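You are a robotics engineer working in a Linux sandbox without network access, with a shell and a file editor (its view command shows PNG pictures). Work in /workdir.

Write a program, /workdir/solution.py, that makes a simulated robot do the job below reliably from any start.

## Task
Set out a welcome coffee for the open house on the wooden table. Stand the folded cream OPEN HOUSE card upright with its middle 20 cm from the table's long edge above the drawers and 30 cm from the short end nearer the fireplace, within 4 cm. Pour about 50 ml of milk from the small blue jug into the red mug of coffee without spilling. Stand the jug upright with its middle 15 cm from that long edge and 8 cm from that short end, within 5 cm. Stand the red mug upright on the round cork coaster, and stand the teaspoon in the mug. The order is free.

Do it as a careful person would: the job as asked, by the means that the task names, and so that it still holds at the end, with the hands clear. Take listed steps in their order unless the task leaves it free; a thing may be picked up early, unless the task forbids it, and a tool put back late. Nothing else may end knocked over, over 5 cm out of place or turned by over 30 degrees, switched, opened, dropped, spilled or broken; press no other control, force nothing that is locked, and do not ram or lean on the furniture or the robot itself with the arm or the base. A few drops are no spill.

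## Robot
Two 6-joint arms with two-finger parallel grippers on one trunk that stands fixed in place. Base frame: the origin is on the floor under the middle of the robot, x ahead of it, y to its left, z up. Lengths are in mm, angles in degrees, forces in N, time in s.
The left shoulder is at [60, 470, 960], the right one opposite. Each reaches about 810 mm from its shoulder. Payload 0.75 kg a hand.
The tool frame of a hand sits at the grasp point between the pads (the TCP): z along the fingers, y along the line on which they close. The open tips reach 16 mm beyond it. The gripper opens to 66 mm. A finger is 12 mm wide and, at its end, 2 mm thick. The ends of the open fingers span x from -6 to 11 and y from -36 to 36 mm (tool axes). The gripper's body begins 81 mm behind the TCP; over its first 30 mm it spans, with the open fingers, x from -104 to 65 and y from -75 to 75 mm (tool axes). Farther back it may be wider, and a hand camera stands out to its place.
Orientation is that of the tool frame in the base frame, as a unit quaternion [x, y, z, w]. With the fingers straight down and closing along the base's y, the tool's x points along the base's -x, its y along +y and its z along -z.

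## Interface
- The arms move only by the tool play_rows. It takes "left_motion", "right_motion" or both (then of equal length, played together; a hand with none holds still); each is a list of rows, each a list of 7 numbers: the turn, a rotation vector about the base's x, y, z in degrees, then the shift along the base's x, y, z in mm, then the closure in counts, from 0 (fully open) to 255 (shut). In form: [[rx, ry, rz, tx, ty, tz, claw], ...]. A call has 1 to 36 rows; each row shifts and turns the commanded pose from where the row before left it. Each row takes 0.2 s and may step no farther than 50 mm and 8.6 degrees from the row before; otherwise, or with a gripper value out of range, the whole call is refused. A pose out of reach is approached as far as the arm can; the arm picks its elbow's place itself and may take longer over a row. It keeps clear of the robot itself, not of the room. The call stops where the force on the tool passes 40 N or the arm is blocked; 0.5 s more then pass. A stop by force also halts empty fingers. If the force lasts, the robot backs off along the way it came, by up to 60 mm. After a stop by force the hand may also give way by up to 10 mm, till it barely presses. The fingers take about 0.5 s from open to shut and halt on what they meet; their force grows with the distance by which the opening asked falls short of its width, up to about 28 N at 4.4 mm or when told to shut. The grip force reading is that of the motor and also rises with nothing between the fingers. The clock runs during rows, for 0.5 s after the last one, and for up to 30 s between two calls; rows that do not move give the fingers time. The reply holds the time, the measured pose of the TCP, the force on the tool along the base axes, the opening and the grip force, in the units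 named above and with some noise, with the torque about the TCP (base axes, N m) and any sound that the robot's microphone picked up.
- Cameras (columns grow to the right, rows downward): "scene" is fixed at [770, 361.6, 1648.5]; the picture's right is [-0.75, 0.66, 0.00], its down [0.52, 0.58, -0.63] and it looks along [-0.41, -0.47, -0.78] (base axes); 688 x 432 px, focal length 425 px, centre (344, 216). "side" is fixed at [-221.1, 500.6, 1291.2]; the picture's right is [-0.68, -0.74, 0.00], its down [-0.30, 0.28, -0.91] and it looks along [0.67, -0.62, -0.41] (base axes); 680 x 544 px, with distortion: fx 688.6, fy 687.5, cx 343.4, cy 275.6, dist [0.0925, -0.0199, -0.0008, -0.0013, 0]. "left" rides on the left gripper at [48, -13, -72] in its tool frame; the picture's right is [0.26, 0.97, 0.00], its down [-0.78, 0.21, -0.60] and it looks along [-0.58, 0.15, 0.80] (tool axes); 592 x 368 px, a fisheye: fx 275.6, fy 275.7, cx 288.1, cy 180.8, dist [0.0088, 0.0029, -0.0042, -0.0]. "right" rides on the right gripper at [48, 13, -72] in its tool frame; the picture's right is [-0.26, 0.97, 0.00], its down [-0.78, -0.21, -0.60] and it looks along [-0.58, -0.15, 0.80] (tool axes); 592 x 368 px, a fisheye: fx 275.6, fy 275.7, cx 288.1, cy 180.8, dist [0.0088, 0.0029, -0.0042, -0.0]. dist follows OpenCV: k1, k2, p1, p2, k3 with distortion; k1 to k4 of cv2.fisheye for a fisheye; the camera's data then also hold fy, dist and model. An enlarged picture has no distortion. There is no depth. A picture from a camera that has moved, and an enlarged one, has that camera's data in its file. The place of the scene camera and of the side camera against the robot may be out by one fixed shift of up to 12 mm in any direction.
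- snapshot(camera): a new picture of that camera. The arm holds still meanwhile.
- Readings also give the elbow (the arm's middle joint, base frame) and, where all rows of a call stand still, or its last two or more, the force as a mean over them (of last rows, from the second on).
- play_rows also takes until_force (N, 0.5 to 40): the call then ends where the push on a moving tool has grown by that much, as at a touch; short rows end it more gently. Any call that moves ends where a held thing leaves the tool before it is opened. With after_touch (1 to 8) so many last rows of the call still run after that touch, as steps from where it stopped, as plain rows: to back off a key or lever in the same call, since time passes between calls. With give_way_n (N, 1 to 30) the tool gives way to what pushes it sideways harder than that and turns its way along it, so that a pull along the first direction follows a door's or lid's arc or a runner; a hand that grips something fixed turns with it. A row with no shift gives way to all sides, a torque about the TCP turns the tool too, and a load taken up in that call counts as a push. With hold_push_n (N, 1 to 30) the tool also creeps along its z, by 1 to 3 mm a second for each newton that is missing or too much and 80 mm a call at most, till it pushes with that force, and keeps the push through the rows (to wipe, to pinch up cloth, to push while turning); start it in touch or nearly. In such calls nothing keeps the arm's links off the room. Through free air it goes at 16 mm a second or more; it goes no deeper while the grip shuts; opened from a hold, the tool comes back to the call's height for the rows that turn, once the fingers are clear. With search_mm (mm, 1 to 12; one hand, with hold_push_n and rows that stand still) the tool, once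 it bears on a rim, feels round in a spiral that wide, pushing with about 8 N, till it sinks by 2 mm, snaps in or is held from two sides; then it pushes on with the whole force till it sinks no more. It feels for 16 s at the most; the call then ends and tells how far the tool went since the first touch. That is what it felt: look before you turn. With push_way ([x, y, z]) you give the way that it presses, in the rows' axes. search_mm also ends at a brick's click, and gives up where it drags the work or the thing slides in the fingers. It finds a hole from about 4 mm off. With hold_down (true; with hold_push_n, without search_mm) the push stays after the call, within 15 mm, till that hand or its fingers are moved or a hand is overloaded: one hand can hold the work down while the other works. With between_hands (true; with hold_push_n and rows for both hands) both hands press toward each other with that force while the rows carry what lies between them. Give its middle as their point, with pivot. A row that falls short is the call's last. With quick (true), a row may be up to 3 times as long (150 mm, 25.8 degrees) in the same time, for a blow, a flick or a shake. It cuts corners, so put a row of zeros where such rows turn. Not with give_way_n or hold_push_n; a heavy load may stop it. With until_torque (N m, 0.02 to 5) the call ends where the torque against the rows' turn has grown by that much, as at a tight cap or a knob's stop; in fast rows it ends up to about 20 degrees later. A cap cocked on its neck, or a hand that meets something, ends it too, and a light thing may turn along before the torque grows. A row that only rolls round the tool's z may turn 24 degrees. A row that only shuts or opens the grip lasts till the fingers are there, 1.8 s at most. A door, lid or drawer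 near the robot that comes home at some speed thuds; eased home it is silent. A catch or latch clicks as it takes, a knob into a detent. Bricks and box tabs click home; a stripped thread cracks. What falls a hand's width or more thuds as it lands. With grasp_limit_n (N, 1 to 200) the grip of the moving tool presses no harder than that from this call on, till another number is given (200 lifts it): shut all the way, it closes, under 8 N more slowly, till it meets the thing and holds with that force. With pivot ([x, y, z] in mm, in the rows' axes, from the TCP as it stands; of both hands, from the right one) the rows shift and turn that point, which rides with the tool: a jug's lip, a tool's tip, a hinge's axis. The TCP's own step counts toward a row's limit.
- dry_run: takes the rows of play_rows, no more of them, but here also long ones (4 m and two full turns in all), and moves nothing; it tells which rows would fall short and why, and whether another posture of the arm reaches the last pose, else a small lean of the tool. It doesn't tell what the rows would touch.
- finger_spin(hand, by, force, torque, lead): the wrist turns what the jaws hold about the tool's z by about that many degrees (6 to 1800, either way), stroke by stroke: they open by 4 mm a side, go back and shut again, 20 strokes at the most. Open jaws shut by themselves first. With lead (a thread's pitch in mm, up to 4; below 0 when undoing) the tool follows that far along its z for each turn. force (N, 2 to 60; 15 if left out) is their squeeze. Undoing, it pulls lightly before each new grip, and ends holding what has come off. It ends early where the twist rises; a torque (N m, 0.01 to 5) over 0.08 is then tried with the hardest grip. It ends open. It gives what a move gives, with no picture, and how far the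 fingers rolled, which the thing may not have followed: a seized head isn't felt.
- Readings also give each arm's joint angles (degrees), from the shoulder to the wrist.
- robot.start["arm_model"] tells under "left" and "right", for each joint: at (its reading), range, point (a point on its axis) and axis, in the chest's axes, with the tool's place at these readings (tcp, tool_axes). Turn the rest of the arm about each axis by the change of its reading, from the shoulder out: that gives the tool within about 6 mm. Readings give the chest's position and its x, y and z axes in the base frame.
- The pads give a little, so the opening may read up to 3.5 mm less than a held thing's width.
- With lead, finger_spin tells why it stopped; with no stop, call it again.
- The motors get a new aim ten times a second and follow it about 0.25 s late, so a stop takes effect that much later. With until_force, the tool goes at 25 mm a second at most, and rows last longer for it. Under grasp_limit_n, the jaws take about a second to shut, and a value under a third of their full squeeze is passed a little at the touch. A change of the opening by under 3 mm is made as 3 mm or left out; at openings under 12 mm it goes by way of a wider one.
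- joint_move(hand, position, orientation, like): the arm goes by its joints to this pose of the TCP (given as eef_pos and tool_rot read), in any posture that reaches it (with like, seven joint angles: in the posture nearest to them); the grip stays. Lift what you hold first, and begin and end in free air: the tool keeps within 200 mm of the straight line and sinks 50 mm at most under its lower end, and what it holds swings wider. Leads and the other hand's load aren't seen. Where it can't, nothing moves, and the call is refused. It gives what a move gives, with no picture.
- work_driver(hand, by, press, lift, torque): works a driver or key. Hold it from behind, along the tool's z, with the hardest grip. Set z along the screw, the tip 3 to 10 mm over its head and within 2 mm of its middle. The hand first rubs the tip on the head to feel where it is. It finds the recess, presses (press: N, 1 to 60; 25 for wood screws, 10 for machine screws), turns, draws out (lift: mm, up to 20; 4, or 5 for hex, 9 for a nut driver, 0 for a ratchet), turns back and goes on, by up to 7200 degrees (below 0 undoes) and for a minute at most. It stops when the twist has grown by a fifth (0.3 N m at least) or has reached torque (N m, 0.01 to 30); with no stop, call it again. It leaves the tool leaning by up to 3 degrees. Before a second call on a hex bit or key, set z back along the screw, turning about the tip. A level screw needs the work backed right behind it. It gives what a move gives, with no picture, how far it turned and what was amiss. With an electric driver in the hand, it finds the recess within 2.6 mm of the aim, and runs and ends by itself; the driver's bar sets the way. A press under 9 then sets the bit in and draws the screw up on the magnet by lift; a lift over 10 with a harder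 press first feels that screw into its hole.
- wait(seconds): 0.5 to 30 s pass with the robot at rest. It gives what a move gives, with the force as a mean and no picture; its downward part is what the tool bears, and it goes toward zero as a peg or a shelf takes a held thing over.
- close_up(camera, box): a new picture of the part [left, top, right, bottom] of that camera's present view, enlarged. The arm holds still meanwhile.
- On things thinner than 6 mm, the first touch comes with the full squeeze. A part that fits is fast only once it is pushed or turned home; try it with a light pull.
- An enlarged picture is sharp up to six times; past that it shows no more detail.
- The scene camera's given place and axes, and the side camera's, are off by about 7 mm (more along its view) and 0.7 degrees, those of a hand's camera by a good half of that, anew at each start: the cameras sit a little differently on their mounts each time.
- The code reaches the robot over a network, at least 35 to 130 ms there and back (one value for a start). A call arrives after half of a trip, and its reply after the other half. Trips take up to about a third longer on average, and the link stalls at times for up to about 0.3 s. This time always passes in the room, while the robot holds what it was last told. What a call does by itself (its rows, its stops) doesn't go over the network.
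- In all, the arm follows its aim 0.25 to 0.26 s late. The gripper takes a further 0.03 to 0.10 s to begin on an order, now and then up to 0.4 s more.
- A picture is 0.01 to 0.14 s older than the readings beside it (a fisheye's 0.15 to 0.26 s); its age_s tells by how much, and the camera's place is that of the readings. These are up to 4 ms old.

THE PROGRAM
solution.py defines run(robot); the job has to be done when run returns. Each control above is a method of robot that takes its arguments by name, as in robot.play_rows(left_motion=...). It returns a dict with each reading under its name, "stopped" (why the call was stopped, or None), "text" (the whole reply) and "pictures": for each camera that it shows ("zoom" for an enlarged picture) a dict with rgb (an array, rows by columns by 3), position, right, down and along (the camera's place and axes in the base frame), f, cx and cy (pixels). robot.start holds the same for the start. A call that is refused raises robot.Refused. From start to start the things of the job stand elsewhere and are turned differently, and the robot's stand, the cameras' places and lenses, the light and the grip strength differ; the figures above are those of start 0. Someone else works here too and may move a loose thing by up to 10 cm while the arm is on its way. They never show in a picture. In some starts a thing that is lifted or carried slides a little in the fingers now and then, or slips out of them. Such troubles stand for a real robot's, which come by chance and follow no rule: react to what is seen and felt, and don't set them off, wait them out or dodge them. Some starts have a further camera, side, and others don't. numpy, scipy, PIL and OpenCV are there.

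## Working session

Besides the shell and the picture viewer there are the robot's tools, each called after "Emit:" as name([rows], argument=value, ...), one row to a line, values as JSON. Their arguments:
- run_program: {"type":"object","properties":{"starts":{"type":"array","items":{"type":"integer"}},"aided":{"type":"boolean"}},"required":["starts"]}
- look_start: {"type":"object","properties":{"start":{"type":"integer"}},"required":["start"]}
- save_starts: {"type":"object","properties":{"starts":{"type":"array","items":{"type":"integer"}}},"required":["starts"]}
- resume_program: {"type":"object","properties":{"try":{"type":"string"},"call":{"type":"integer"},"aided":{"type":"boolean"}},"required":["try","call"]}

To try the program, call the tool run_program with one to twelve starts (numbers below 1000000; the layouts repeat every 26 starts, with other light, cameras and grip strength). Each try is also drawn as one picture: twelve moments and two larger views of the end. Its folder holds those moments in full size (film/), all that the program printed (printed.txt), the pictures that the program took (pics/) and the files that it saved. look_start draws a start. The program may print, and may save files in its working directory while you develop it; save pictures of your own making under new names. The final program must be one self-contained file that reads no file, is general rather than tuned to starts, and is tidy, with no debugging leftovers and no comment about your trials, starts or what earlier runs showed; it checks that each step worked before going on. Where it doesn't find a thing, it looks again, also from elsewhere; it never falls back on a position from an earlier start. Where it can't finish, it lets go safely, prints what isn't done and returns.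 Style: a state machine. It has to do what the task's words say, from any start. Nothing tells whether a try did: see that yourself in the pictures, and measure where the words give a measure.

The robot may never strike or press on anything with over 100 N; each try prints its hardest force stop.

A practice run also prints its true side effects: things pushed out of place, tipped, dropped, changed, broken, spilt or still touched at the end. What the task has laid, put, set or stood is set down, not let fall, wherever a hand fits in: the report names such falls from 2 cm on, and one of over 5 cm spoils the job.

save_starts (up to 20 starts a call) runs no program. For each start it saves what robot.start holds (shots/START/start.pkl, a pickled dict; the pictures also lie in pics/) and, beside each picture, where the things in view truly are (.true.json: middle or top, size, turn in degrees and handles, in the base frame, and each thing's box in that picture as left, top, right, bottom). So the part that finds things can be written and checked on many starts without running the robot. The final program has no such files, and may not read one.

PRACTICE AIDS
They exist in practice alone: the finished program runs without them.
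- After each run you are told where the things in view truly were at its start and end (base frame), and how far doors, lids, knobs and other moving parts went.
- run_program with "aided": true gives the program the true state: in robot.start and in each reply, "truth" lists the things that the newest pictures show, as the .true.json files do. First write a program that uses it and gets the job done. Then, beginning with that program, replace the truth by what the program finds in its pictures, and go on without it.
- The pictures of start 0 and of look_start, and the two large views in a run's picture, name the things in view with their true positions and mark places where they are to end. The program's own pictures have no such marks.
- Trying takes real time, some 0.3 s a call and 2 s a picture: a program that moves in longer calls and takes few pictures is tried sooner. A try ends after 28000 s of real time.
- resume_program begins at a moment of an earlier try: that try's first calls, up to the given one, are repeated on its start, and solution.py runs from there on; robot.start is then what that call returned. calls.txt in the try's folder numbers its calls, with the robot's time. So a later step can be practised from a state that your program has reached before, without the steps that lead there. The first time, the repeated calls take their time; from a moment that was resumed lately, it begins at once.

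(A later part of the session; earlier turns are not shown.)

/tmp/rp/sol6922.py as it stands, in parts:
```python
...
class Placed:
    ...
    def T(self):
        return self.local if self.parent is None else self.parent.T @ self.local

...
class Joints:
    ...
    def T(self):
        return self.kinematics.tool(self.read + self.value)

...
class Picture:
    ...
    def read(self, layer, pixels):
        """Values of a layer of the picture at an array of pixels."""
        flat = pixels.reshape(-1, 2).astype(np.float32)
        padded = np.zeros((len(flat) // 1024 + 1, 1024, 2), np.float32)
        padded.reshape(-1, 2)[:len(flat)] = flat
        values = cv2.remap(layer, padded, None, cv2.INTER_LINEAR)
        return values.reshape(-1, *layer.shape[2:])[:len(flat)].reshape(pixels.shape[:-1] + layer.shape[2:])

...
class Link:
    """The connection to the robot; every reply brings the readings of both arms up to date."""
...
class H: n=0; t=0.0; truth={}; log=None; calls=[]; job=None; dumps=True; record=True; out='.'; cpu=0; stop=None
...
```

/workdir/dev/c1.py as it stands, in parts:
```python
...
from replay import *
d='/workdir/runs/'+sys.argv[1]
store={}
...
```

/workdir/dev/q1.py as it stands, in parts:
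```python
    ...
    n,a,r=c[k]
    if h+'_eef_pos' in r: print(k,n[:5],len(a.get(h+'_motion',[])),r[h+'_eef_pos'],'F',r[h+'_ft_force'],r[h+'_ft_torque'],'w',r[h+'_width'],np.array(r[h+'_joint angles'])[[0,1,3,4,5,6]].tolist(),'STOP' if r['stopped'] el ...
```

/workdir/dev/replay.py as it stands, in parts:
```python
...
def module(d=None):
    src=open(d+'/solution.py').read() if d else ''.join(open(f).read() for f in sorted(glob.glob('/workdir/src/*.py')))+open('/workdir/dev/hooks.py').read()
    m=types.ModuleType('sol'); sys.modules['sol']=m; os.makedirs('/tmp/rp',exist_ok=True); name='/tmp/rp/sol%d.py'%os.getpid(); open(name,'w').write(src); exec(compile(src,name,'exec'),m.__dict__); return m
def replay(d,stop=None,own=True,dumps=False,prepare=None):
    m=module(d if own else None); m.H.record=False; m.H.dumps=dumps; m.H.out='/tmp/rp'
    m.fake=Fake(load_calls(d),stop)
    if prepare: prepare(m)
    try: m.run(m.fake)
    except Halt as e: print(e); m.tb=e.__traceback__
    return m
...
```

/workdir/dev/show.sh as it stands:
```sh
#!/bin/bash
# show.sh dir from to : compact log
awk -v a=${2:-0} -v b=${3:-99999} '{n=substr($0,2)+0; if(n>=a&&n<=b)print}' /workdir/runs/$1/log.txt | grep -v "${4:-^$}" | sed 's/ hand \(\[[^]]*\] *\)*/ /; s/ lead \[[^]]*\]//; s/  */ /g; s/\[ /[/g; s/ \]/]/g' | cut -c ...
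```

View /workdir/m1.png

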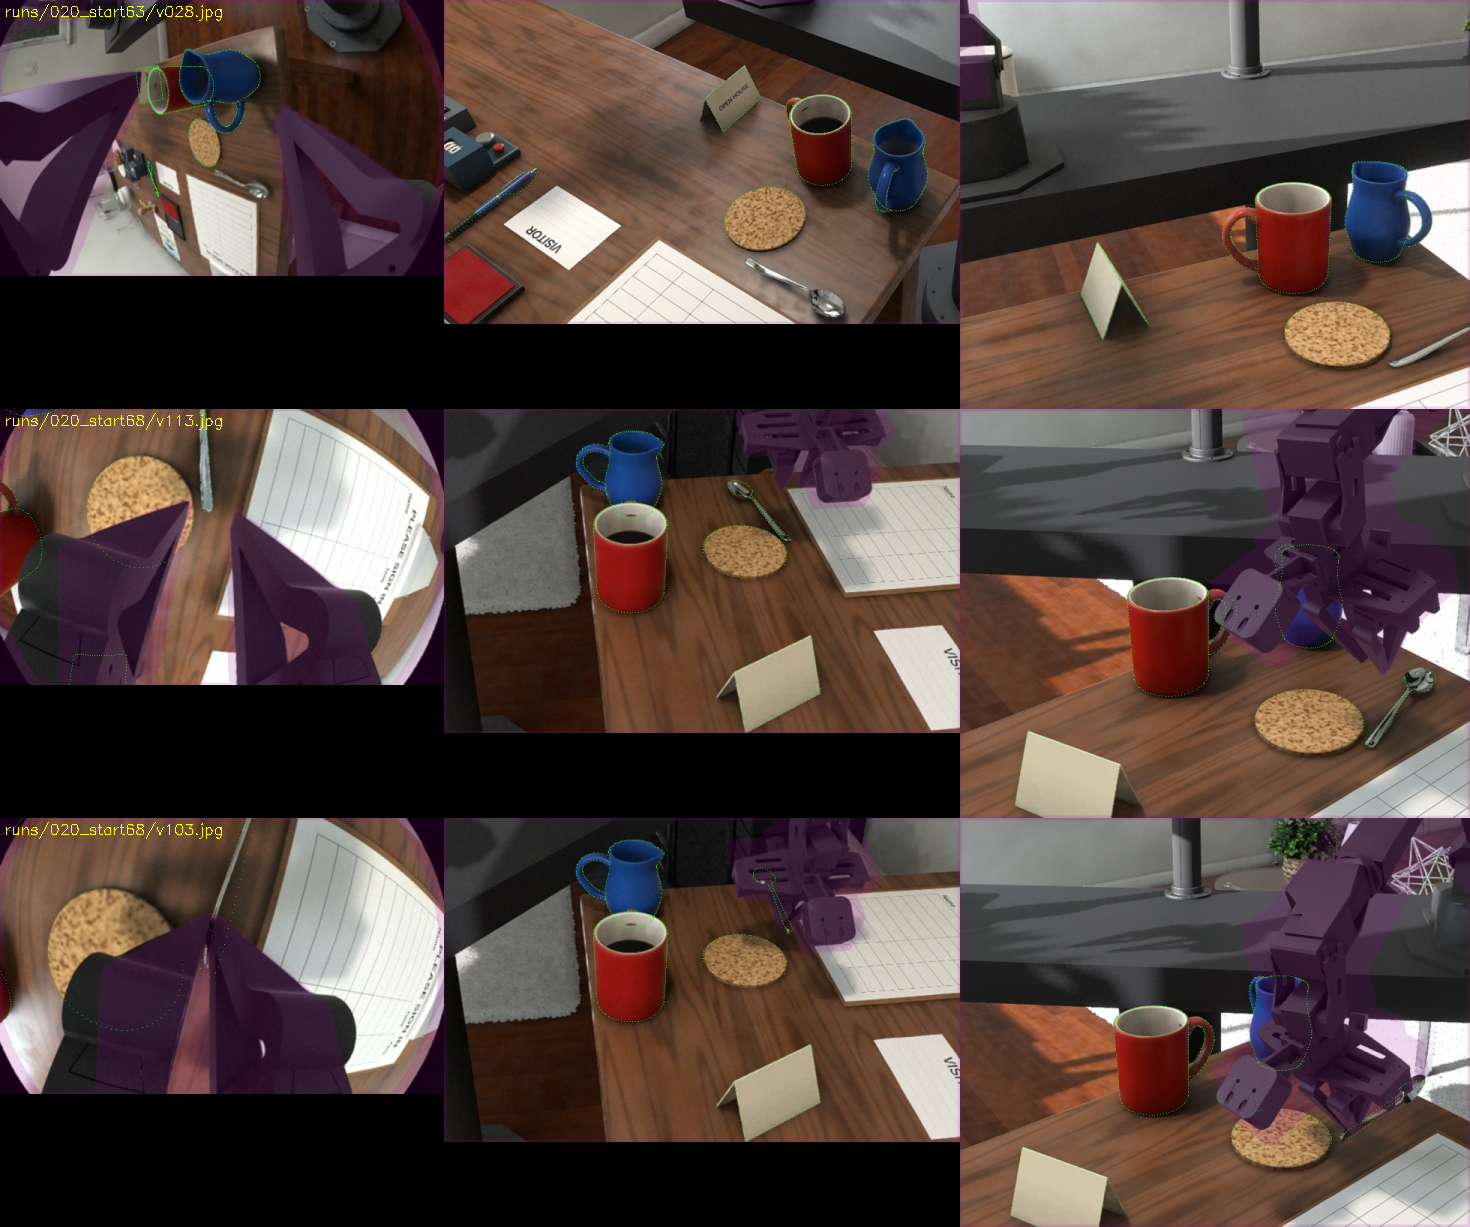

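```bash
cd /workdir && dev/show.sh 020_start52 500 900 'dipped\|fit' | cut -c1-170 | head -110; cat runs/020_start52/printed.txt | cut -c1-150
```

```text
[506 648] seek mug False 0.69 -> 0.69 [0. 0. 0. 0. 0. 0.]
[506 648] obs l car(2 2 -1) coa(7 -1 -0) jug(5 3 -1) mug(7 -4 -1) missing {'mug'}
[506 648] == search cpu 140
[514 665] seek mug False 0.56 -> 0.56 [0. 0. 0. 0. 0. 0.]
[514 665] obs l car(2 2 -1) coa(6 -0 -0) jug(5 3 -1) mug(7 -4 -1) missing {'mug'}
[522 671] seek mug True 0.46 -> 0.51 [0. -0. 176.4 -8. 4. -0.]
[524 671] obs l car(3 2 -1) coa(6 -0 -0) jug(5 3 -0) mug(7 1 2) 
[524 671] == choose cpu 146
[526 684] errand card right aside_aim lean 25 at [-7.2 4. 47.9] leeway 17 move 63 9 s
[526 684] == approach card cpu 155
[527 695] fingers (40,) -> 40.1
[532 700] obs r car(3 2 -1) coa(6 -0 -0) jug(5 3 -1) mug(7 0 -1) 
[535 705] go 3 calls, off [0. 0.1 -0. 0.3 0.7 0.]
[539 706] obs r car(2 2 -1) coa(6 -0 -0) jug(5 3 -1) mug(7 0 -1) 
[547 717] go 8 calls, off [-0.1 -0. 0.2 -0.9 0.2 -0.3]
[551 718] obs r car(2 2 -1) coa(6 -0 -0) jug(5 3 -1) mug(7 0 -1) 
[557 726] go 6 calls, off [0.1 -0.1 0.2 0.5 0.4 0.6]
[557 726] == grasp card cpu 158
[558 729] fingers (0, 7) -> 16.3
[558 729] == lift card cpu 158
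[561 733] go 3 calls, off [-0.1 -0. -0.3 0. -0.8 0.9]
[565 734] obs r coa(6 -0 -0) jug(5 3 -1) mug(7 0 -1) HELD card slid [1.2 0.3 -1.1 -0.9 2.6 1.9] lean 14.5 low 16.1 w 13.9 
[565 734] == carry card cpu 158
[567 740] go 2 calls, off [0.2 -0.2 0.1 0.5 -0. 1.7]
[571 741] obs r coa(6 -1 -0) jug(5 3 -1) mug(7 0 -1) HELD card slid [-2.1 0. -0.5 -0.1 1.6 0.5] lean 9.7 low 22.1 w 13.5 
[578 752] go 7 calls, off [0.2 0. -0.1 0.4 1.1 1.1]
[582 753] obs r coa(6 -1 -0) jug(5 3 -1) mug(7 0 -1) HELD card slid [-0.4 -0. -0. -0. -0. 0.2] lean 0.3 low 20.3 w 13.5 
[582 753] == lower card cpu 161
[590 764] go 8 calls, off [0.4 -0.4 0.2 0.2 1. -1.9]
[592 767] go 2 calls, off [0.1 0.1 0.1 0.9 -0.1 0.9]
[593 769] go 1 calls, off [-0.1 0.1 -0. 0.8 0.2 1.7]
[597 770] obs r coa(6 -1 -0) jug(5 3 -1) mug(7 0 -1) HELD card slid [0. 0.3 0.2 0.2 -0.2 0.2] lean 0.2 low 1.4 w 13.5 
[597 770] == release card cpu 163
[598 773] fingers (40, 7) -> 40.5
[598 773] == withdraw card cpu 163
[599 776] go 1 calls, off [-0.1 0. 0.2 0.4 0.2 2.3]
[603 777] obs r car(3 2 -1) coa(6 -1 -0) jug(5 3 -1) mug(7 0 -1) 
[603 777] == inspect card cpu 164
[607 784] obs car(3 2 -1) coa(6 -1 -0) jug(5 3 -1) mug(7 1 -1) 
[607 784] == choose cpu 164
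[608 786] errand card left aim lean 41 at [7.8 -2. 48.1] leeway 15 move 10 3 s
[608 786] == approach card cpu 167
[609 790] fingers (40,) -> 39.7
[614 796] obs l car(3 2 -1) coa(6 -1 -0) jug(5 3 -1) mug(7 0 -1) 
[622 806] go 8 calls, off [-1.8 -1.9 1.1 -2.9 2.8 -22.6]
[626 807] obs l car(3 2 -0) coa(6 -1 -0) jug(5 3 -0) mug(7 1 -1) 
[634 818] go 8 calls, off [-2.1 -2.2 1. -1.7 1.2 -18.8]
[638 819] obs l car(4 2 -1) coa(6 -1 -0) jug(5 3 -0) mug(6 1 -1) 
[646 831] go 8 calls, off [-1.9 -2.1 1.1 -1.1 1.9 -17.9]
[646 831] == grasp card cpu 169
[647 832] fingers (0, 7) -> 37.6
[648 833] fingers (40, 7) -> 40.7
[648 833] TROUBLE the fingers missed the card
[648 833] == recover card cpu 169
[648 833] == withdraw card cpu 169
[649 836] go 1 calls, off [-2.6 -3.9 -1.8 -4.1 1.3 -20.6]
[653 837] obs l car(3 -4 -1) coa(6 -1 -0) jug(5 2 0) mug(7 1 -1) 
[653 837] == inspect card cpu 170
[656 843] obs car(3 2 -1) coa(6 -1 -0) jug(5 3 -0) mug(7 0 -1) 
[656 843] == choose cpu 170
[657 845] errand card left aim lean 44 at [7.8 -3.9 47.6] leeway 11 move 82 8 s
[657 845] == approach card cpu 178
[658 854] fingers (40,) -> 40.5
[663 860] obs l car(3 2 -1) coa(6 -1 -0) jug(5 2 0) mug(7 1 -1) 
[671 871] go 8 calls, off [-0.8 -1.9 1.3 -3.7 3.4 -25.4]
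[677 872] seek card False 0.81 -> 0.81 [0. 0. 0. 0. 0. 0.]
[677 872] obs l car(4 2 -1) coa(6 -1 -0) jug(5 2 0) mug(7 1 -1) missing {'card'}
[677 872] == withdraw card cpu 181
[678 877] go 1 calls, off [-0.5 -1.1 1.4 -5.3 5.4 -32.9]
[682 878] obs l car(3 -17 0) coa(6 -1 -0) jug(5 3 0) mug(7 1 -1) 
[682 878] == inspect card cpu 181
[685 884] obs car(4 1 -1) coa(6 -1 -0) jug(5 2 -0) mug(6 1 -1) 
[685 884] == choose cpu 182
[686 886] errand card left aim lean 41 at [7.8 -2. 48.1] leeway 18 move 10 6 s
[686 886] == approach card cpu 188
[687 894] fingers (40,) -> 39.9
[692 900] obs l car(4 1 -1) coa(6 -1 -0) jug(5 2 0) mug(6 1 -1) 
[700 911] go 8 calls, off [-2. -2.2 0.7 -2.5 0.1 -16.5]
[704 912] obs l car(4 1 -0) coa(6 -1 -0) jug(5 2 0) mug(7 1 -1) 
[712 924] go 8 calls, off [-2.1 -2.2 0.9 -2. 0.4 -16.4]
[716 924] obs l car(4 2 -0) coa(6 -1 -0) jug(5 2 0) mug(6 1 -1) 
[724 936] go 8 calls, off [-2.3 -2.5 0.7 -1.7 -1. -13.1]
[724 936] == grasp card cpu 191
[725 938] fingers (0, 7) -> 31.0
[726 939] fingers (40, 7) -> 39.9
[726 939] TROUBLE the fingers missed the card
[726 939] == recover card cpu 191
[726 939] == withdraw card cpu 191
[727 942] go 1 calls, off [-2.2 -1.8 0.5 -4.1 1.4 -18.4]
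[733 943] seek jug True 0.42 -> 0.50 [0.1 -0.3 144. 0. 0. 0.1]
[735 943] obs l car(4 2 -0) coa(6 -1 -0) jug(5 3 136) mug(6 1 -1) 
[735 943] == inspect card cpu 194
[740 952] seek jug True 0.98 -> 1.30 [-0. 0. -136. 0. 0. -0.]
[742 952] obs car(4 2 -0) coa(6 -1 -0) jug(5 3 -1) mug(6 1 -1) 
[742 952] == choose cpu 196
[743 956] errand card left aim lean 44 at [7.8 -3.9 47.6] leeway 14 move 82 9 s
[743 956] == approach card cpu 205
[744 965] fingers (40,) -> 39.9
[749 972] obs l car(4 2 -0) coa(6 -1 -0) jug(6 3 -0) mug(6 1 -1) 
[757 983] go 8 calls, off [-0.9 -1.9 1. -2.9 2.9 -22.5]
[763 984] seek card False 0.90 -> 0.90 [0. 0. 0. 0. 0. 0.]
[763 984] obs l car(4 2 -0) coa(6 -1 -0) jug(6 3 -0) mug(6 1 -1) missing {'card'}
[763 984] == withdraw card cpu 209
[764 991] go 1 calls, off [-0.6 -1.7 1.1 -5.8 3.2 -25.1]
[768 992] obs l car(4 2 -1) coa(6 -1 -0) jug(6 3 -0) mug(6 1 -1) 
[768 992] == inspect card cpu 209
[773 998] seek mug False 0.53 -> 0.53 [0. 0. 0. 0. 0. 0.]
[773 998] obs car(4 2 -1) coa(4 2 -0) jug(5 3 -1) mug(9 -3 5) missing {'mug'}
[773 998] == search cpu 211
[779 1011] obs l car(4 2 -1) coa(6 0 -0) jug(5 3 -1) mug(6 0 -1) 
things are not where they were
carry: the left arm was stopped: stopped in row 4 (left hand): the force on the tool passed its limit at 40 N (the readings are from after the stop); 
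carry: the left arm was stopped: stopped in row 3 (left hand): the force on the tool passed its limit at 40 N (the readings are from after the stop); 
lower: the left arm was stopped: stopped in row 3 (left hand): the force on the tool passed its limit at 40 N (the readings are from after the stop); 
lower: the left arm was stopped: stopped in row 3 (left hand): the force on the tool passed its limit at 40 N (the readings are from after the stop); 
lift: the left arm was stopped: stopped in row 3 (left hand): the force on the tool passed its limit at 40 N (the readings are from after the stop); t
carry: the left arm was stopped: stopped in row 3 (left hand): the force on the tool passed its limit at 40 N (the readings are from after the stop); 
carry: the left arm was stopped: stopped in row 3 (left hand): the force on the tool passed its limit at 40 N (the readings are from after the stop); 
grasp: the fingers missed the card
things are not where they were
grasp: the fingers missed the card
things are not where they were
things are not where they were
things are not where they were
carry: there is no way on for the jug
approach: the left arm was stopped: stopped in row 3 (left hand): the force on the tool passed its limit at 40 N (the readings are from after the stop
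Not done: the card does not stand at its place (49 ml of milk)
```

```bash
cd /workdir && cat > dev/q7.py <<'EOF'
import sys; sys.path.insert(0,'/workdir/dev')
from replay import *
d='/workdir/runs/'+sys.argv[1]; side=sys.argv[2]; a,b=int(sys.argv[3]),int(sys.argv[4])
np.set_printoptions(precision=2,suppress=True,linewidth=200)
def prep(m):
    old=m.Link.call
    def call(self,control,**k):
        r=old(self,control,**k); arm=self.arms[side=='right']
        if a<=m.H.n and (side+'_motion' in k or k.get('hand')==side or control=='wait'):
            n=len(k.get(side+'_motion',[]))
            f=np.array(r[side+'_ft_force']); w=np.radians(arm.joints.read[0]*arm.kinematics.signs[0]); rad=f[0]*np.cos(w)+f[1]*np.sin(w)
            cmd=arm.command-arm.joints.read if arm.command is not None else np.zeros(6)*np.nan
            print(m.H.n,control[:4],'%2d'%n,'q',' '.join('%6.1f'%x for x in arm.joints.read[[0,1,2,4]]),'| cmd-q',' '.join('%5.2f'%x for x in cmd),'| F rad %5.1f z %5.1f |%4.1f|'%(rad,f[2],np.linalg.norm(f)),'lead',' '.join('%5.2f'%x for x in arm.lead[:,[1,2,4]].T.ravel()),'STOP' if r['stopped'] else '')
        return r
    m.Link.call=call
m=replay(d,b,own=True,prepare=prep)
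EOF
grep -n "REPLY\|errand" runs/020_start52/log.txt | cut -c1-100 | head -24; OMP_NUM_THREADS=1 python dev/q7.py 020_start52 left 608 634
```

```text
29:[ 70   132]   errand mug left aside_aim hand lean 15 at [11.1 35.3 90.3] leeway 24 move 628 23 s
50:[100   193]   errand mug left aim hand lean 15 at [-1.6 37.  90.3] leeway 22 move 5 15 s
73:[137   247] REPLY play_rows stopped in row 4 (left hand): the force on the tool passed its limit 
77:[144   255] REPLY play_rows stopped in row 3 (left hand): the force on the tool passed its limit 
90:[162   272] REPLY play_rows stopped in row 3 (left hand): the force on the tool passed its limit 
103:[178   285] REPLY play_rows stopped in row 3 (left hand): the force on the tool passed its limit
120:[189   298]   errand mug left aim hand lean 15 at [16.9 33.2 88.6] leeway 21 move 5 13 s
137:[225   352] REPLY play_rows stopped in row 3 (left hand): the force on the tool passed its limit
145:[243   371] REPLY play_rows stopped in row 3 (left hand): the force on the tool passed its limit
153:[256   383] REPLY play_rows stopped in row 3 (left hand): the force on the tool passed its limit
184:[306   437]   errand mug left aim hand lean 15 at [16.9 33.2 88.6] leeway 20 move 5 8 s
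294:[526   684]   errand card right aside_aim hand lean 25 at [-7.2  4.  47.9] leeway 17 move 63 9 s
344:[608   786]   errand card left aim hand lean 41 at [ 7.8 -2.  48.1] leeway 15 move 10 3 s
374:[657   845]   errand card left aim hand lean 44 at [ 7.8 -3.9 47.6] leeway 11 move 82 8 s
395:[686   886]   errand card left aim hand lean 41 at [ 7.8 -2.  48.1] leeway 18 move 10 6 s
429:[743   956]   errand card left aim hand lean 44 at [ 7.8 -3.9 47.6] leeway 14 move 82 9 s
455:[781  1022]   errand card left aim hand lean 44 at [ 7.8 -3.9 47.6] leeway 15 move 82 8 s
478:[809  1078]   errand card left aim hand lean 44 at [ 7.8 -3.9 47.6] leeway 15 move 82 6 s
496:[828  1109]   errand jug left aim hand lean 20 at [24.8 14.5 87.9] leeway 34 move 24 4 s
561:[965  1261]   errand jug left aim hand lean 20 at [24.8 14.5 87.9] leeway 28 move 24 4 s
574:[988  1291] REPLY play_rows stopped in row 3 (left hand): the force on the tool passed its limit
587:[999  1309]   errand jug left aim hand lean 20 at [24.8 14.5 87.9] leeway 28 move 24 3 s
things are not where they were
carry: the left arm was stopped: stopped in row 4 (left hand): the force on the tool passed its limit at 40 N (the readings are from after the stop); the commanded pose is now the measured one
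carry: the left arm was stopped: stopped in row 3 (left hand): the force on the tool passed its limit at 40 N (the readings are from after the stop); the commanded pose is now the measured one
lower: the left arm was stopped: stopped in row 3 (left hand): the force on the tool passed its limit at 40 N (the readings are from after the stop); the commanded pose is now the measured one
lower: the left arm was stopped: stopped in row 3 (left hand): the force on the tool passed its limit at 40 N (the readings are from after the stop); the commanded pose is now the measured one
lift: the left arm was stopped: stopped in row 3 (left hand): the force on the tool passed its limit at 40 N (the readings are from after the stop); the commanded pose is now the measured one
carry: the left arm was stopped: stopped in row 3 (left hand): the force on the tool passed its limit at 40 N (the readings are from after the stop); the commanded pose is now the measured one
carry: the left arm was stopped: stopped in row 3 (left hand): the force on the tool passed its limit at 40 N (the readings are from after the stop); the commanded pose is now the measured one
608 play  4 q  -11.3  -16.7  101.5   91.6 | cmd-q -1.20  3.93 -11.97  2.31 10.60 -0.84 | F rad -10.4 z  -9.7 |14.3| lead -2.31 -4.60 -1.90 -2.75  2.20  1.60 
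609 play  3 q  -11.5  -16.7  101.3   91.6 | cmd-q -1.00  3.93 -11.77  2.21 10.60 -0.84 | F rad  -5.6 z  -3.7 | 6.8| lead -2.31 -4.60 -1.90 -2.75  2.20  1.60 
610 play 20 q   31.6   45.7   71.2   55.6 | cmd-q  0.17 -0.95 -8.96 -6.89  7.38  9.01 | F rad -20.5 z   4.2 |21.0| lead -2.31 -4.60 -1.90 -2.75  2.20  1.60 
611 play  2 q   31.6   45.7   71.0   55.3 | cmd-q  0.10 -1.52 -8.55 -6.79  7.53  8.71 | F rad  -9.8 z   1.6 |10.0| lead -2.31 -4.60 -1.90 -2.75  2.20  1.60 
615 play  6 q   33.8   50.0   68.4   52.9 | cmd-q  0.10 -1.13 -8.56 -7.38  7.71  9.04 | F rad -21.6 z   4.1 |22.0| lead -2.31 -4.60 -1.90 -2.75  2.20  1.60 
616 wait  0 q   33.8   50.0   68.3   52.9 | cmd-q  0.10 -1.13 -8.46 -7.38  7.71  9.04 | F rad -20.8 z   3.8 |21.2| lead -1.13 -4.60 -1.90 -2.75  2.20  1.60 
617 play  3 q   34.6   51.5   67.7   52.8 | cmd-q  0.13 -1.44 -7.86 -6.78  7.81  8.81 | F rad -20.8 z   4.8 |21.4| lead -1.13 -4.60 -1.90 -2.75  2.20  1.60 
618 play  3 q   34.6   49.9   68.1   52.4 | cmd-q  0.13 -3.32 -8.26 -6.98  8.21  9.01 | F rad  21.3 z  -8.6 |22.9| lead -1.44 -4.60 -1.90 -2.75  2.20  1.60 
619 play  3 q   34.6   51.0   68.1   52.4 | cmd-q  0.13 -1.26 -8.26 -7.18  8.21  9.01 | F rad -22.0 z   4.2 |22.4| lead -1.44 -3.32 -1.90 -2.75  2.20  1.60 
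620 play  3 q   34.7   51.3   67.9   52.5 | cmd-q  0.03 -1.37 -8.06 -7.08  8.11  8.91 | F rad -22.2 z   4.7 |22.7| lead -1.26 -3.32 -1.90 -2.75  2.20  1.60 
621 play  3 q   33.4   51.3   67.9   52.6 | cmd-q -0.00 -3.43 -8.06 -7.08  8.01  9.11 | F rad  18.6 z  -7.9 |20.2| lead -1.37 -3.32 -1.90 -2.75  2.20  1.60 
622 play  3 q   34.6   51.2   68.1   52.4 | cmd-q  0.17 -3.45 -8.26 -7.08  8.21  9.11 | F rad  25.1 z  -8.4 |26.5| lead -1.37 -3.43 -1.90 -2.75  2.20  1.60 
623 play  2 q   34.6   51.1   68.1   52.6 | cmd-q  0.09 -2.78 -8.05 -6.98  7.86  8.81 | F rad -10.8 z  -2.9 |11.1| lead -1.37 -3.45 -1.90 -2.75  2.20  1.60 
627 play  6 q   36.0   54.9   64.3   51.7 | cmd-q  0.22 -1.55 -7.74 -7.09  8.08  8.94 | F rad -19.6 z   4.7 |20.2| lead -1.37 -3.45 -1.90 -2.75  2.20  1.60 
628 wait  0 q   36.1   54.9   64.3   51.8 | cmd-q  0.12 -1.55 -7.74 -7.09  7.98  8.94 | F rad -18.6 z   5.0 |19.3| lead -1.55 -3.45 -1.90 -2.75  2.20  1.60 
629 play  3 q   36.1   54.9   64.2   51.8 | cmd-q  0.12 -3.63 -7.64 -7.09  7.98  8.74 | F rad  16.7 z  -6.3 |17.9| lead -1.55 -3.45 -1.90 -2.75  2.20  1.60 
630 play  3 q   36.1   54.8   64.2   51.8 | cmd-q  0.12 -3.71 -7.64 -7.29  7.98  8.94 | F rad  11.6 z  -8.0 |14.1| lead -1.55 -3.63 -1.90 -2.75  2.20  1.60 
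631 play  3 q   36.1   54.7   64.4   51.8 | cmd-q  0.12 -3.69 -7.84 -7.29  7.98  8.94 | F rad  24.7 z  -9.9 |26.6| lead -1.55 -3.71 -1.90 -2.75  2.20  1.60 
632 play  3 q   36.1   54.7   64.4   51.8 | cmd-q  0.12 -3.69 -7.84 -7.29  7.98  8.94 | F rad  23.4 z  -9.2 |25.1| lead -1.55 -3.69 -1.90 -2.75  2.20  1.60 
633 play  3 q   36.1   54.6   64.5   51.8 | cmd-q  0.12 -3.59 -7.94 -7.29  7.98  8.94 | F rad  22.4 z  -8.1 |23.8| lead -1.55 -3.69 -1.90 -2.75  2.20  1.60 
634 play  3 q   36.1   54.6   64.4   51.7 | cmd-q  0.12 -1.43 -7.84 -7.09  8.08  9.04 | F rad -12.1 z   4.3 |12.8| lead -1.55 -3.69 -1.90 -2.75  2.20  1.60 
stop at 634
```

```bash
cd /workdir && OMP_NUM_THREADS=1 python dev/q7.py 020_start52 left 131 262 | grep -v "^carry\|^lower\|^lift" | cut -c1-150 | awk 'NR<=22 || (NR>=52)' | head -75
```

```text
things are not where they were
131 play  3 q   49.6   47.2   52.4   67.5 | cmd-q  0.14 -4.14 -1.20 -0.45 -0.21 -0.07 | F rad   1.9 z -14.4 |14.6| lead -0.58 -4.06  0.73 -1.05  0.19 
132 play  3 q   49.6   47.1   52.2   67.5 | cmd-q  0.14 -4.12 -1.14 -0.52 -0.21  0.03 | F rad   2.4 z -14.1 |14.3| lead -0.58 -4.14  0.73 -1.20  0.19 
133 play  2 q   49.6   47.1   51.9   67.7 | cmd-q  0.13 -3.56 -0.62 -0.22 -0.37  0.01 | F rad  -6.2 z -11.5 |13.1| lead -0.58 -4.12  0.73 -1.14  0.19 
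137 play 11 q   49.0   46.8   55.2   66.5 | cmd-q -6.75 -11.38 11.20  5.70 -4.90 -26.97 | F rad -27.5 z  -6.2 |28.2| lead -0.58 -4.12  0.73 -1.14  0.1
138 join  0 q   49.1   46.8   55.0   67.1 | cmd-q  0.03 -2.35 -0.00 -0.27 -0.77 -0.09 | F rad -14.8 z  -7.1 |16.4| lead -0.58 -4.12  0.73 -1.14  0.19 
139 play  6 q   48.8   49.0   49.3   70.0 | cmd-q -0.09 -1.30 -0.60 -0.36 -0.27 -0.23 | F rad -32.9 z  -7.3 |33.7| lead -0.58 -4.12  0.73 -1.14  0.19 
140 wait  0 q   48.8   49.1   49.2   70.0 | cmd-q -0.09 -1.40 -0.50 -0.36 -0.27 -0.23 | F rad -30.7 z  -6.8 |31.5| lead -1.30 -4.12  0.73 -0.60 -0.27 
141 play  3 q   48.7   49.1   50.5   69.3 | cmd-q -0.11 -4.94  0.06 -0.06 -0.29 -0.23 | F rad  36.1 z -10.6 |37.7| lead -1.30 -4.12  0.73 -0.60 -0.27 
142 play  3 q   48.6   49.0   50.1   69.7 | cmd-q -0.01 -5.31 -0.87  0.03 -0.21 -0.23 | F rad  10.8 z -17.1 |20.2| lead -1.30 -4.60  0.06 -0.60 -0.05 
143 play  3 q   48.6   48.9   49.7   70.0 | cmd-q -0.01 -5.21 -0.74 -0.07 -0.51 -0.23 | F rad  17.1 z -15.9 |23.4| lead -1.30 -4.60  0.06 -0.87 -0.21 
144 play  3 q   48.6   48.9   50.0   69.4 | cmd-q -0.01 -5.21 -0.10 -0.27 -0.31 -0.23 | F rad   4.9 z  -2.3 | 5.4| lead -1.30 -4.60  0.06 -0.74 -0.21 
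145 join  0 q   48.6   48.9   50.0   69.5 | cmd-q  0.05 -2.95 -0.34 -0.17 -0.43 -0.17 | F rad   1.9 z  -7.9 | 8.1| lead -1.30 -4.60  0.06 -0.74 -0.21 
146 play  5 q   48.5   49.1   48.1   70.2 | cmd-q -0.15 -0.76 -1.43 -0.29 -0.14 -0.11 | F rad -32.0 z  -5.9 |32.5| lead -1.30 -4.60  0.06 -0.74 -0.21 
147 wait  0 q   48.5   49.1   48.0   70.2 | cmd-q -0.15 -0.76 -1.33 -0.29 -0.14 -0.11 | F rad -28.8 z  -5.1 |29.3| lead -0.76 -4.60  0.06 -1.43  0.10 
148 play  3 q   48.5   49.9   46.9   70.8 | cmd-q -0.15 -1.03 -0.93 -0.09 -0.18 -0.21 | F rad -34.0 z  -7.1 |34.7| lead -0.76 -4.60  0.06 -1.43  0.10 
149 play  2 q   48.5   50.0   46.5   71.0 | cmd-q -0.07 -1.69 -0.32 -0.13 -0.50 -0.01 | F rad   9.0 z  -1.0 | 9.0| lead -1.03 -4.60  0.06 -0.93 -0.18 
153 play  4 q   48.3   50.6   46.0   70.4 | cmd-q  0.03 -1.08 -1.04 -0.33 -0.40 -0.03 | F rad -22.5 z  -4.0 |22.9| lead -1.03 -4.60  0.06 -0.93 -0.18 
154 wait  0 q   48.3   50.6   45.9   70.3 | cmd-q  0.03 -1.08 -0.94 -0.33 -0.30 -0.03 | F rad -20.9 z  -3.4 |21.2| lead -1.08 -4.60  0.06 -1.04 -0.16 
155 play  2 q   48.3   50.6   45.3   70.8 | cmd-q  0.11 -1.64 -0.13 -0.13 -0.78 -0.05 | F rad -32.0 z  -7.7 |32.9| lead -1.08 -4.60  0.06 -1.04 -0.16 
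159 play  4 q   48.6   50.8   46.5   70.1 | cmd-q  0.11 -1.16 -0.86 -0.23 -0.03 -0.13 | F rad -28.5 z  -5.0 |28.9| lead -1.08 -4.60  0.06 -1.04 -0.16 
160 wait  0 q   48.7   50.8   46.4   70.1 | cmd-q  0.01 -1.16 -0.76 -0.13 -0.03 -0.23 | F rad -27.6 z  -4.9 |28.0| lead -1.16 -4.60 -0.86 -1.20  0.21 
204 play  2 q   44.1   46.1   55.6   68.0 | cmd-q -0.01 -2.18 -1.22 -0.03  0.82  0.27 | F rad  28.5 z  -0.2 |28.5| lead -0.31 -2.84 -0.11 -1.11  0.36 
208 play  7 q   44.6   48.7   54.6   66.1 | cmd-q  0.17 -0.28 -1.11 -0.38  0.14  0.64 | F rad -18.5 z   1.8 |18.7| lead -0.31 -2.84 -0.11 -1.11  0.36 
209 wait  0 q   44.6   48.7   54.5   66.1 | cmd-q  0.17 -0.28 -1.01 -0.38  0.14  0.64 | F rad -16.5 z   2.5 |16.7| lead -0.28 -2.84 -0.11 -1.11  0.38 
210 play  3 q   44.7   48.7   55.2   66.4 | cmd-q  0.14 -0.28 -0.71 -0.08  0.44  0.35 | F rad  -9.8 z   1.4 | 9.9| lead -0.28 -2.84 -0.11 -1.11  0.38 
211 play  3 q   44.8   48.9   54.2   66.8 | cmd-q  0.04 -0.48 -0.71  0.29  0.04 -0.42 | F rad -27.9 z   0.4 |27.9| lead -0.28 -2.84 -0.71 -1.11  0.44 
212 play  3 q   44.7   48.9   54.3   66.8 | cmd-q -0.15 -3.01 -0.07  0.09 -0.20 -0.02 | F rad  13.9 z  -4.9 |14.8| lead -0.28 -2.84 -0.37 -0.71  0.44 
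213 play  2 q   44.7   48.9   54.4   66.6 | cmd-q -0.07 -2.45 -0.38 -0.01  0.15  0.17 | F rad  27.7 z  -2.0 |27.8| lead -0.28 -3.01 -0.07 -0.71  0.44 
217 play  3 q   44.6   48.7   54.7   66.2 | cmd-q  0.03 -2.25 -0.68 -0.01  0.55  0.57 | F rad  29.4 z   0.3 |29.4| lead -0.28 -3.01 -0.07 -0.71  0.44 
218 play  8 q   44.6   48.4   53.8   69.0 | cmd-q  0.03 -3.89 -1.49 -0.29  0.46  0.16 | F rad  -0.4 z -14.5 |14.5| lead -0.28 -3.01 -0.07 -0.71  0.44 
219 wait  0 q   44.6   48.3   53.8   69.0 | cmd-q  0.03 -3.79 -1.49 -0.29  0.46  0.16 | F rad   1.3 z -13.4 |13.5| lead -0.28 -3.89 -0.07 -1.49  0.46 
220 play  3 q   44.6   47.7   52.3   69.8 | cmd-q  0.03 -4.06 -0.76  0.11 -0.34 -0.24 | F rad  13.7 z -12.5 |18.6| lead -0.28 -3.89 -0.07 -1.49  0.46 
221 play  3 q   44.6   47.2   54.0   68.6 | cmd-q  0.03 -3.74 -1.05  0.18  0.22 -0.21 | F rad  33.9 z  -7.7 |34.7| lead -0.28 -4.06 -0.07 -0.76  0.46 
222 play  3 q   44.7   48.0   53.2   69.2 | cmd-q -0.07 -0.75 -1.56  0.18  0.27 -0.01 | F rad -29.5 z  -5.3 |30.0| lead -0.28 -3.74 -1.05 -1.39  0.46 
223 play  3 q   44.6   47.9   53.1   69.3 | cmd-q -0.15 -4.11 -1.64  0.08  0.17 -0.01 | F rad  13.6 z -14.7 |20.0| lead -0.75 -3.74 -1.05 -1.56  0.27 
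224 play  3 q   44.5   47.8   52.9   69.1 | cmd-q -0.05 -4.39 -1.44  0.08 -0.06  0.09 | F rad  13.6 z -14.5 |19.9| lead -0.75 -4.11 -1.05 -1.64  0.27 
225 play  3 q   44.6   47.7   53.3   68.6 | cmd-q  0.14 -4.56 -1.32  0.08  0.44  0.16 | F rad   9.3 z  -0.4 | 9.4| lead -0.75 -4.39 -1.05 -1.64  0.27 
226 join  0 q   44.6   47.8   53.0   68.9 | cmd-q -0.00 -2.67 -1.04 -0.05 -0.19 -0.03 | F rad  -8.8 z  -8.5 |12.2| lead -0.75 -4.39 -1.05 -1.64  0.27 
227 play  4 q   44.5   47.7   52.0   69.7 | cmd-q -0.13 -4.00 -0.67  0.05 -0.43 -0.29 | F rad  -3.8 z -14.8 |15.3| lead -0.75 -4.39 -1.05 -1.64  0.27 
228 wait  0 q   44.5   47.7   51.9   69.7 | cmd-q -0.13 -4.00 -0.57  0.05 -0.43 -0.29 | F rad   3.2 z -12.1 |12.5| lead -0.75 -4.39 -0.33 -0.67 -0.43 
229 play  3 q   44.4   47.4   52.8   68.7 | cmd-q -0.03 -4.20 -0.16  0.14 -0.37 -0.09 | F rad  36.9 z  -6.6 |37.4| lead -0.75 -4.39 -0.33 -0.67 -0.43 
230 play  3 q   44.6   47.7   53.1   68.9 | cmd-q  0.07 -0.86 -0.30  0.14 -0.03 -0.09 | F rad   2.1 z   0.5 | 2.5| lead -0.75 -4.20 -0.16 -0.67 -0.13 
231 play  3 q   44.8   47.8   52.0   69.9 | cmd-q -0.13 -4.41  0.30  0.14 -1.03 -0.49 | F rad  16.2 z -10.3 |19.2| lead -0.86 -4.20 -0.30 -0.67 -0.03 
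232 play  3 q   44.6   47.3   53.5   69.0 | cmd-q -0.20 -4.12  0.10  0.14 -0.37 -0.29 | F rad  17.3 z -10.5 |20.3| lead -0.86 -4.41  0.64  0.30 -0.03 
233 play  3 q   44.5   48.0   53.2   69.0 | cmd-q -0.10 -1.27 -0.47  0.14 -0.37 -0.29 | F rad -30.6 z  -4.4 |30.9| lead -0.86 -4.12  0.10 -0.24 -0.03 
234 play  3 q   44.5   48.0   52.3   69.3 | cmd-q -0.10 -4.53  0.20  0.14 -0.67 -0.29 | F rad  -1.1 z -14.3 |14.3| lead -1.27 -4.12  0.10 -0.47 -0.03 
235 play  2 q   44.5   48.0   52.5   69.2 | cmd-q -0.07 -3.96  0.17  0.16 -0.42 -0.19 | F rad  19.0 z  -8.9 |20.9| lead -1.27 -4.53  0.54  0.20 -0.03 
239 play  5 q   45.7   47.9   52.6   70.2 | cmd-q  0.28 -0.91 -1.00 -0.54  0.02  0.07 | F rad -22.2 z  -4.2 |22.6| lead -1.27 -4.53  0.54  0.20 -0.03 
240 wait  0 q   45.7   47.9   52.5   70.3 | cmd-q  0.28 -0.91 -0.90 -0.54 -0.08  0.07 | F rad -22.9 z  -5.7 |23.6| lead -0.91 -4.53  0.54 -1.00  0.02 
241 play  3 q   46.0   48.5   51.3   70.5 | cmd-q  0.19 -1.16 -0.89 -0.37 -0.28  0.07 | F rad -32.4 z  -6.1 |33.0| lead -0.91 -4.53  0.54 -1.00  0.02 
242 play  3 q   45.9   48.5   51.2   70.1 | cmd-q -0.19 -4.77 -0.79  0.03 -0.22 -0.03 | F rad  23.5 z -13.1 |26.9| lead -1.16 -4.53  0.54 -0.89  0.02 
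243 play  3 q   45.8   48.4   51.8   70.1 | cmd-q -0.09 -4.74  0.14  0.32 -0.22 -0.03 | F rad  10.3 z   0.5 |10.3| lead -1.16 -4.60  0.54 -0.89  0.02 
244 join  0 q   45.8   48.4   52.3   69.9 | cmd-q  0.00 -2.88 -0.68 -0.01  0.10 -0.11 | F rad  16.6 z  -6.0 |17.7| lead -1.16 -4.60  0.54 -0.89  0.02 
245 play  4 q   46.0   48.3   51.7   70.3 | cmd-q  0.05 -4.45 -1.16  0.22 -0.08 -0.36 | F rad   7.6 z -15.2 |17.0| lead -1.16 -4.60  0.54 -0.89  0.02 
246 wait  0 q   46.1   48.3   51.6   70.3 | cmd-q -0.05 -4.45 -1.06  0.12 -0.08 -0.26 | F rad   2.8 z -14.5 |14.8| lead -1.16 -4.60  0.54 -1.16  0.16 
247 play  3 q   45.7   48.0   51.3   70.4 | cmd-q -0.03 -4.15 -1.03 -0.18 -0.18  0.04 | F rad   5.6 z -13.6 |14.7| lead -1.16 -4.60  0.54 -1.16  0.16 
248 play  3 q   45.7   48.3   52.3   70.5 | cmd-q  0.24 -1.22 -0.33 -0.39 -0.28  0.14 | F rad -19.3 z  -3.9 |19.7| lead -1.16 -4.60  0.54 -1.03  0.16 
249 play  3 q   45.9   48.3   51.4   70.4 | cmd-q  0.20 -1.22 -1.00 -0.19 -0.18  0.14 | F rad -29.3 z  -6.0 |29.9| lead -1.22 -4.60 -0.33 -1.03  0.16 
250 play  2 q   45.9   48.3   50.9   70.9 | cmd-q  0.12 -1.78 -0.29 -0.09 -0.53  0.04 | F rad -27.5 z  -7.0 |28.4| lead -1.22 -4.60 -0.33 -1.00  0.16 
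254 play  4 q   46.1   48.7   50.0   71.4 | cmd-q  0.29 -1.44 -0.24 -0.43 -0.62  0.36 | F rad -25.6 z  -4.0 |25.9| lead -1.22 -4.60 -0.33 -1.00  0.16 
255 wait  0 q   46.1   48.7   49.9   71.4 | cmd-q  0.29 -1.44 -0.14 -0.43 -0.62  0.36 | F rad -22.9 z  -4.9 |23.4| lead -1.44 -4.60  0.10 -0.24  0.16 
256 play  3 q   46.4   48.7   51.3   70.3 | cmd-q  0.09 -4.82 -0.44 -0.33 -0.05 -0.14 | F rad   4.4 z  -0.8 | 4.5| lead -1.44 -4.60  0.10 -0.24  0.16 
257 join  0 q   46.4   48.7   51.4   70.3 | cmd-q  0.13 -3.02 -0.17 -0.00 -0.23 -0.10 | F rad  23.8 z  -3.7 |24.0| lead -1.44 -4.60  0.10 -0.24  0.16 
258 play  4 q   46.4   48.6   51.4   70.8 | cmd-q -0.14 -4.73 -0.85  0.06  0.13 -0.34 | F rad  37.6 z -10.1 |39.0| lead -1.44 -4.60  0.10 -0.24  0.16 
259 wait  0 q   46.4   48.6   51.4   70.8 | cmd-q -0.14 -4.73 -0.85  0.06  0.13 -0.34 | F rad  37.1 z -11.1 |38.7| lead -1.44 -4.60  0.10 -0.85  0.16 
260 play  3 q   46.4   48.6   51.0   71.2 | cmd-q -0.24 -4.73 -1.05 -0.04 -0.27 -0.34 | F rad -31.4 z  -7.0 |32.2| lead -1.44 -4.60  0.10 -0.85  0.16 
261 play  3 q   46.3   48.6   50.8   70.7 | cmd-q -0.24 -4.73 -1.06 -0.14 -0.38 -0.24 | F rad -31.0 z  -6.6 |31.7| lead -1.44 -4.60  0.10 -1.05  0.16 
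262 play  2 q   46.3   48.6   51.1   70.3 | cmd-q -0.17 -4.17 -1.14 -0.20  0.17 -0.14 | F rad   4.8 z   2.0 | 5.4| lead -1.44 -4.60  0.10 -1.06  0.16 
stop at 262
```

```bash
cd /workdir && OMP_NUM_THREADS=1 python dev/q7.py 020_start52 left 262 610 | grep -v "^carry\|^lower\|^lift" | cut -c1-118 | awk '$3>=9' | head -50; sed -n 1,3p runs/020_start52/calls.txt | cut -c1-300
```

```text
things are not where they were
298 play 11 q   46.1   46.4   52.0   73.8 | cmd-q -0.27 -5.83 -1.75 -0.05  0.80 -0.41 | F rad  21.0 z  -3.1 |21.3| lea
303 play 18 q  -10.2  -17.4  102.7   90.6 | cmd-q -1.31  2.38 -10.82  2.24 10.30 -1.60 | F rad  14.7 z   6.3 |16.0| le
308 play 18 q   43.3   44.9   52.6   73.3 | cmd-q  0.27 -4.12 -0.69  0.17 -0.34  0.41 | F rad -27.9 z  -2.8 |28.0| lea
358 play 12 q   38.6   47.6   59.3   71.0 | cmd-q -0.98 -6.97 -0.25  1.46  0.63 -0.82 | F rad  20.2 z  -8.5 |22.0| lea
374 play  9 q   33.4   45.7   62.5   73.9 | cmd-q -1.31 -6.29 -1.14  1.99  1.53 -0.97 | F rad  27.5 z  -7.6 |28.6| lea
462 play 11 q   20.8   39.7   64.6   75.6 | cmd-q -1.24 -4.62 -4.50  3.22  4.17 -1.67 | F rad  -1.2 z  -9.2 | 9.3| lea
471 play 14 q  -11.1  -17.7  101.3   92.0 | cmd-q -1.41  2.74 -11.08  2.26 10.32 -1.14 | F rad  13.0 z   5.8 |14.6| le
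476 play 36 q   30.9   26.4   68.7   75.4 | cmd-q 11.28 11.58 -18.36 -9.90  6.21 -25.92 | F rad -20.7 z  -4.8 |21.3| l
477 play  9 q   40.9   38.4   57.2   76.4 | cmd-q  1.28 -0.42 -6.86 -3.70  5.21 -1.82 | F rad -15.0 z  -0.8 |15.0| lea
492 play 24 q   31.7   -5.5  127.5   29.7 | cmd-q -0.36 -2.90 -8.30 10.44 11.01 -12.10 | F rad  13.6 z  -2.0 |13.8| le
507 play 36 q    8.3   12.1  106.4   46.2 | cmd-q -17.85  7.86 -17.88 43.65 16.22 62.42 | F rad -14.5 z  -1.5 |14.5| l
508 play 25 q  -10.4   24.4   90.9   64.0 | cmd-q  0.85 -4.44 -2.38 -2.55 -1.58  6.22 | F rad -14.0 z   2.1 |14.2| lea
525 play 36 q  -10.9  -10.2   99.3   86.8 | cmd-q -1.58 -4.86 -9.34 -7.28 15.40 -24.71 | F rad  14.4 z   5.5 |15.5| le
610 play 20 q   31.6   45.7   71.2   55.6 | cmd-q  0.17 -0.95 -8.96 -6.89  7.38  9.01 | F rad -20.5 z   4.2 |21.0| lea
stop at 610
1 2.8 s joint_move
2 5.0 s play_rows
3 5.8 s joint_move
```

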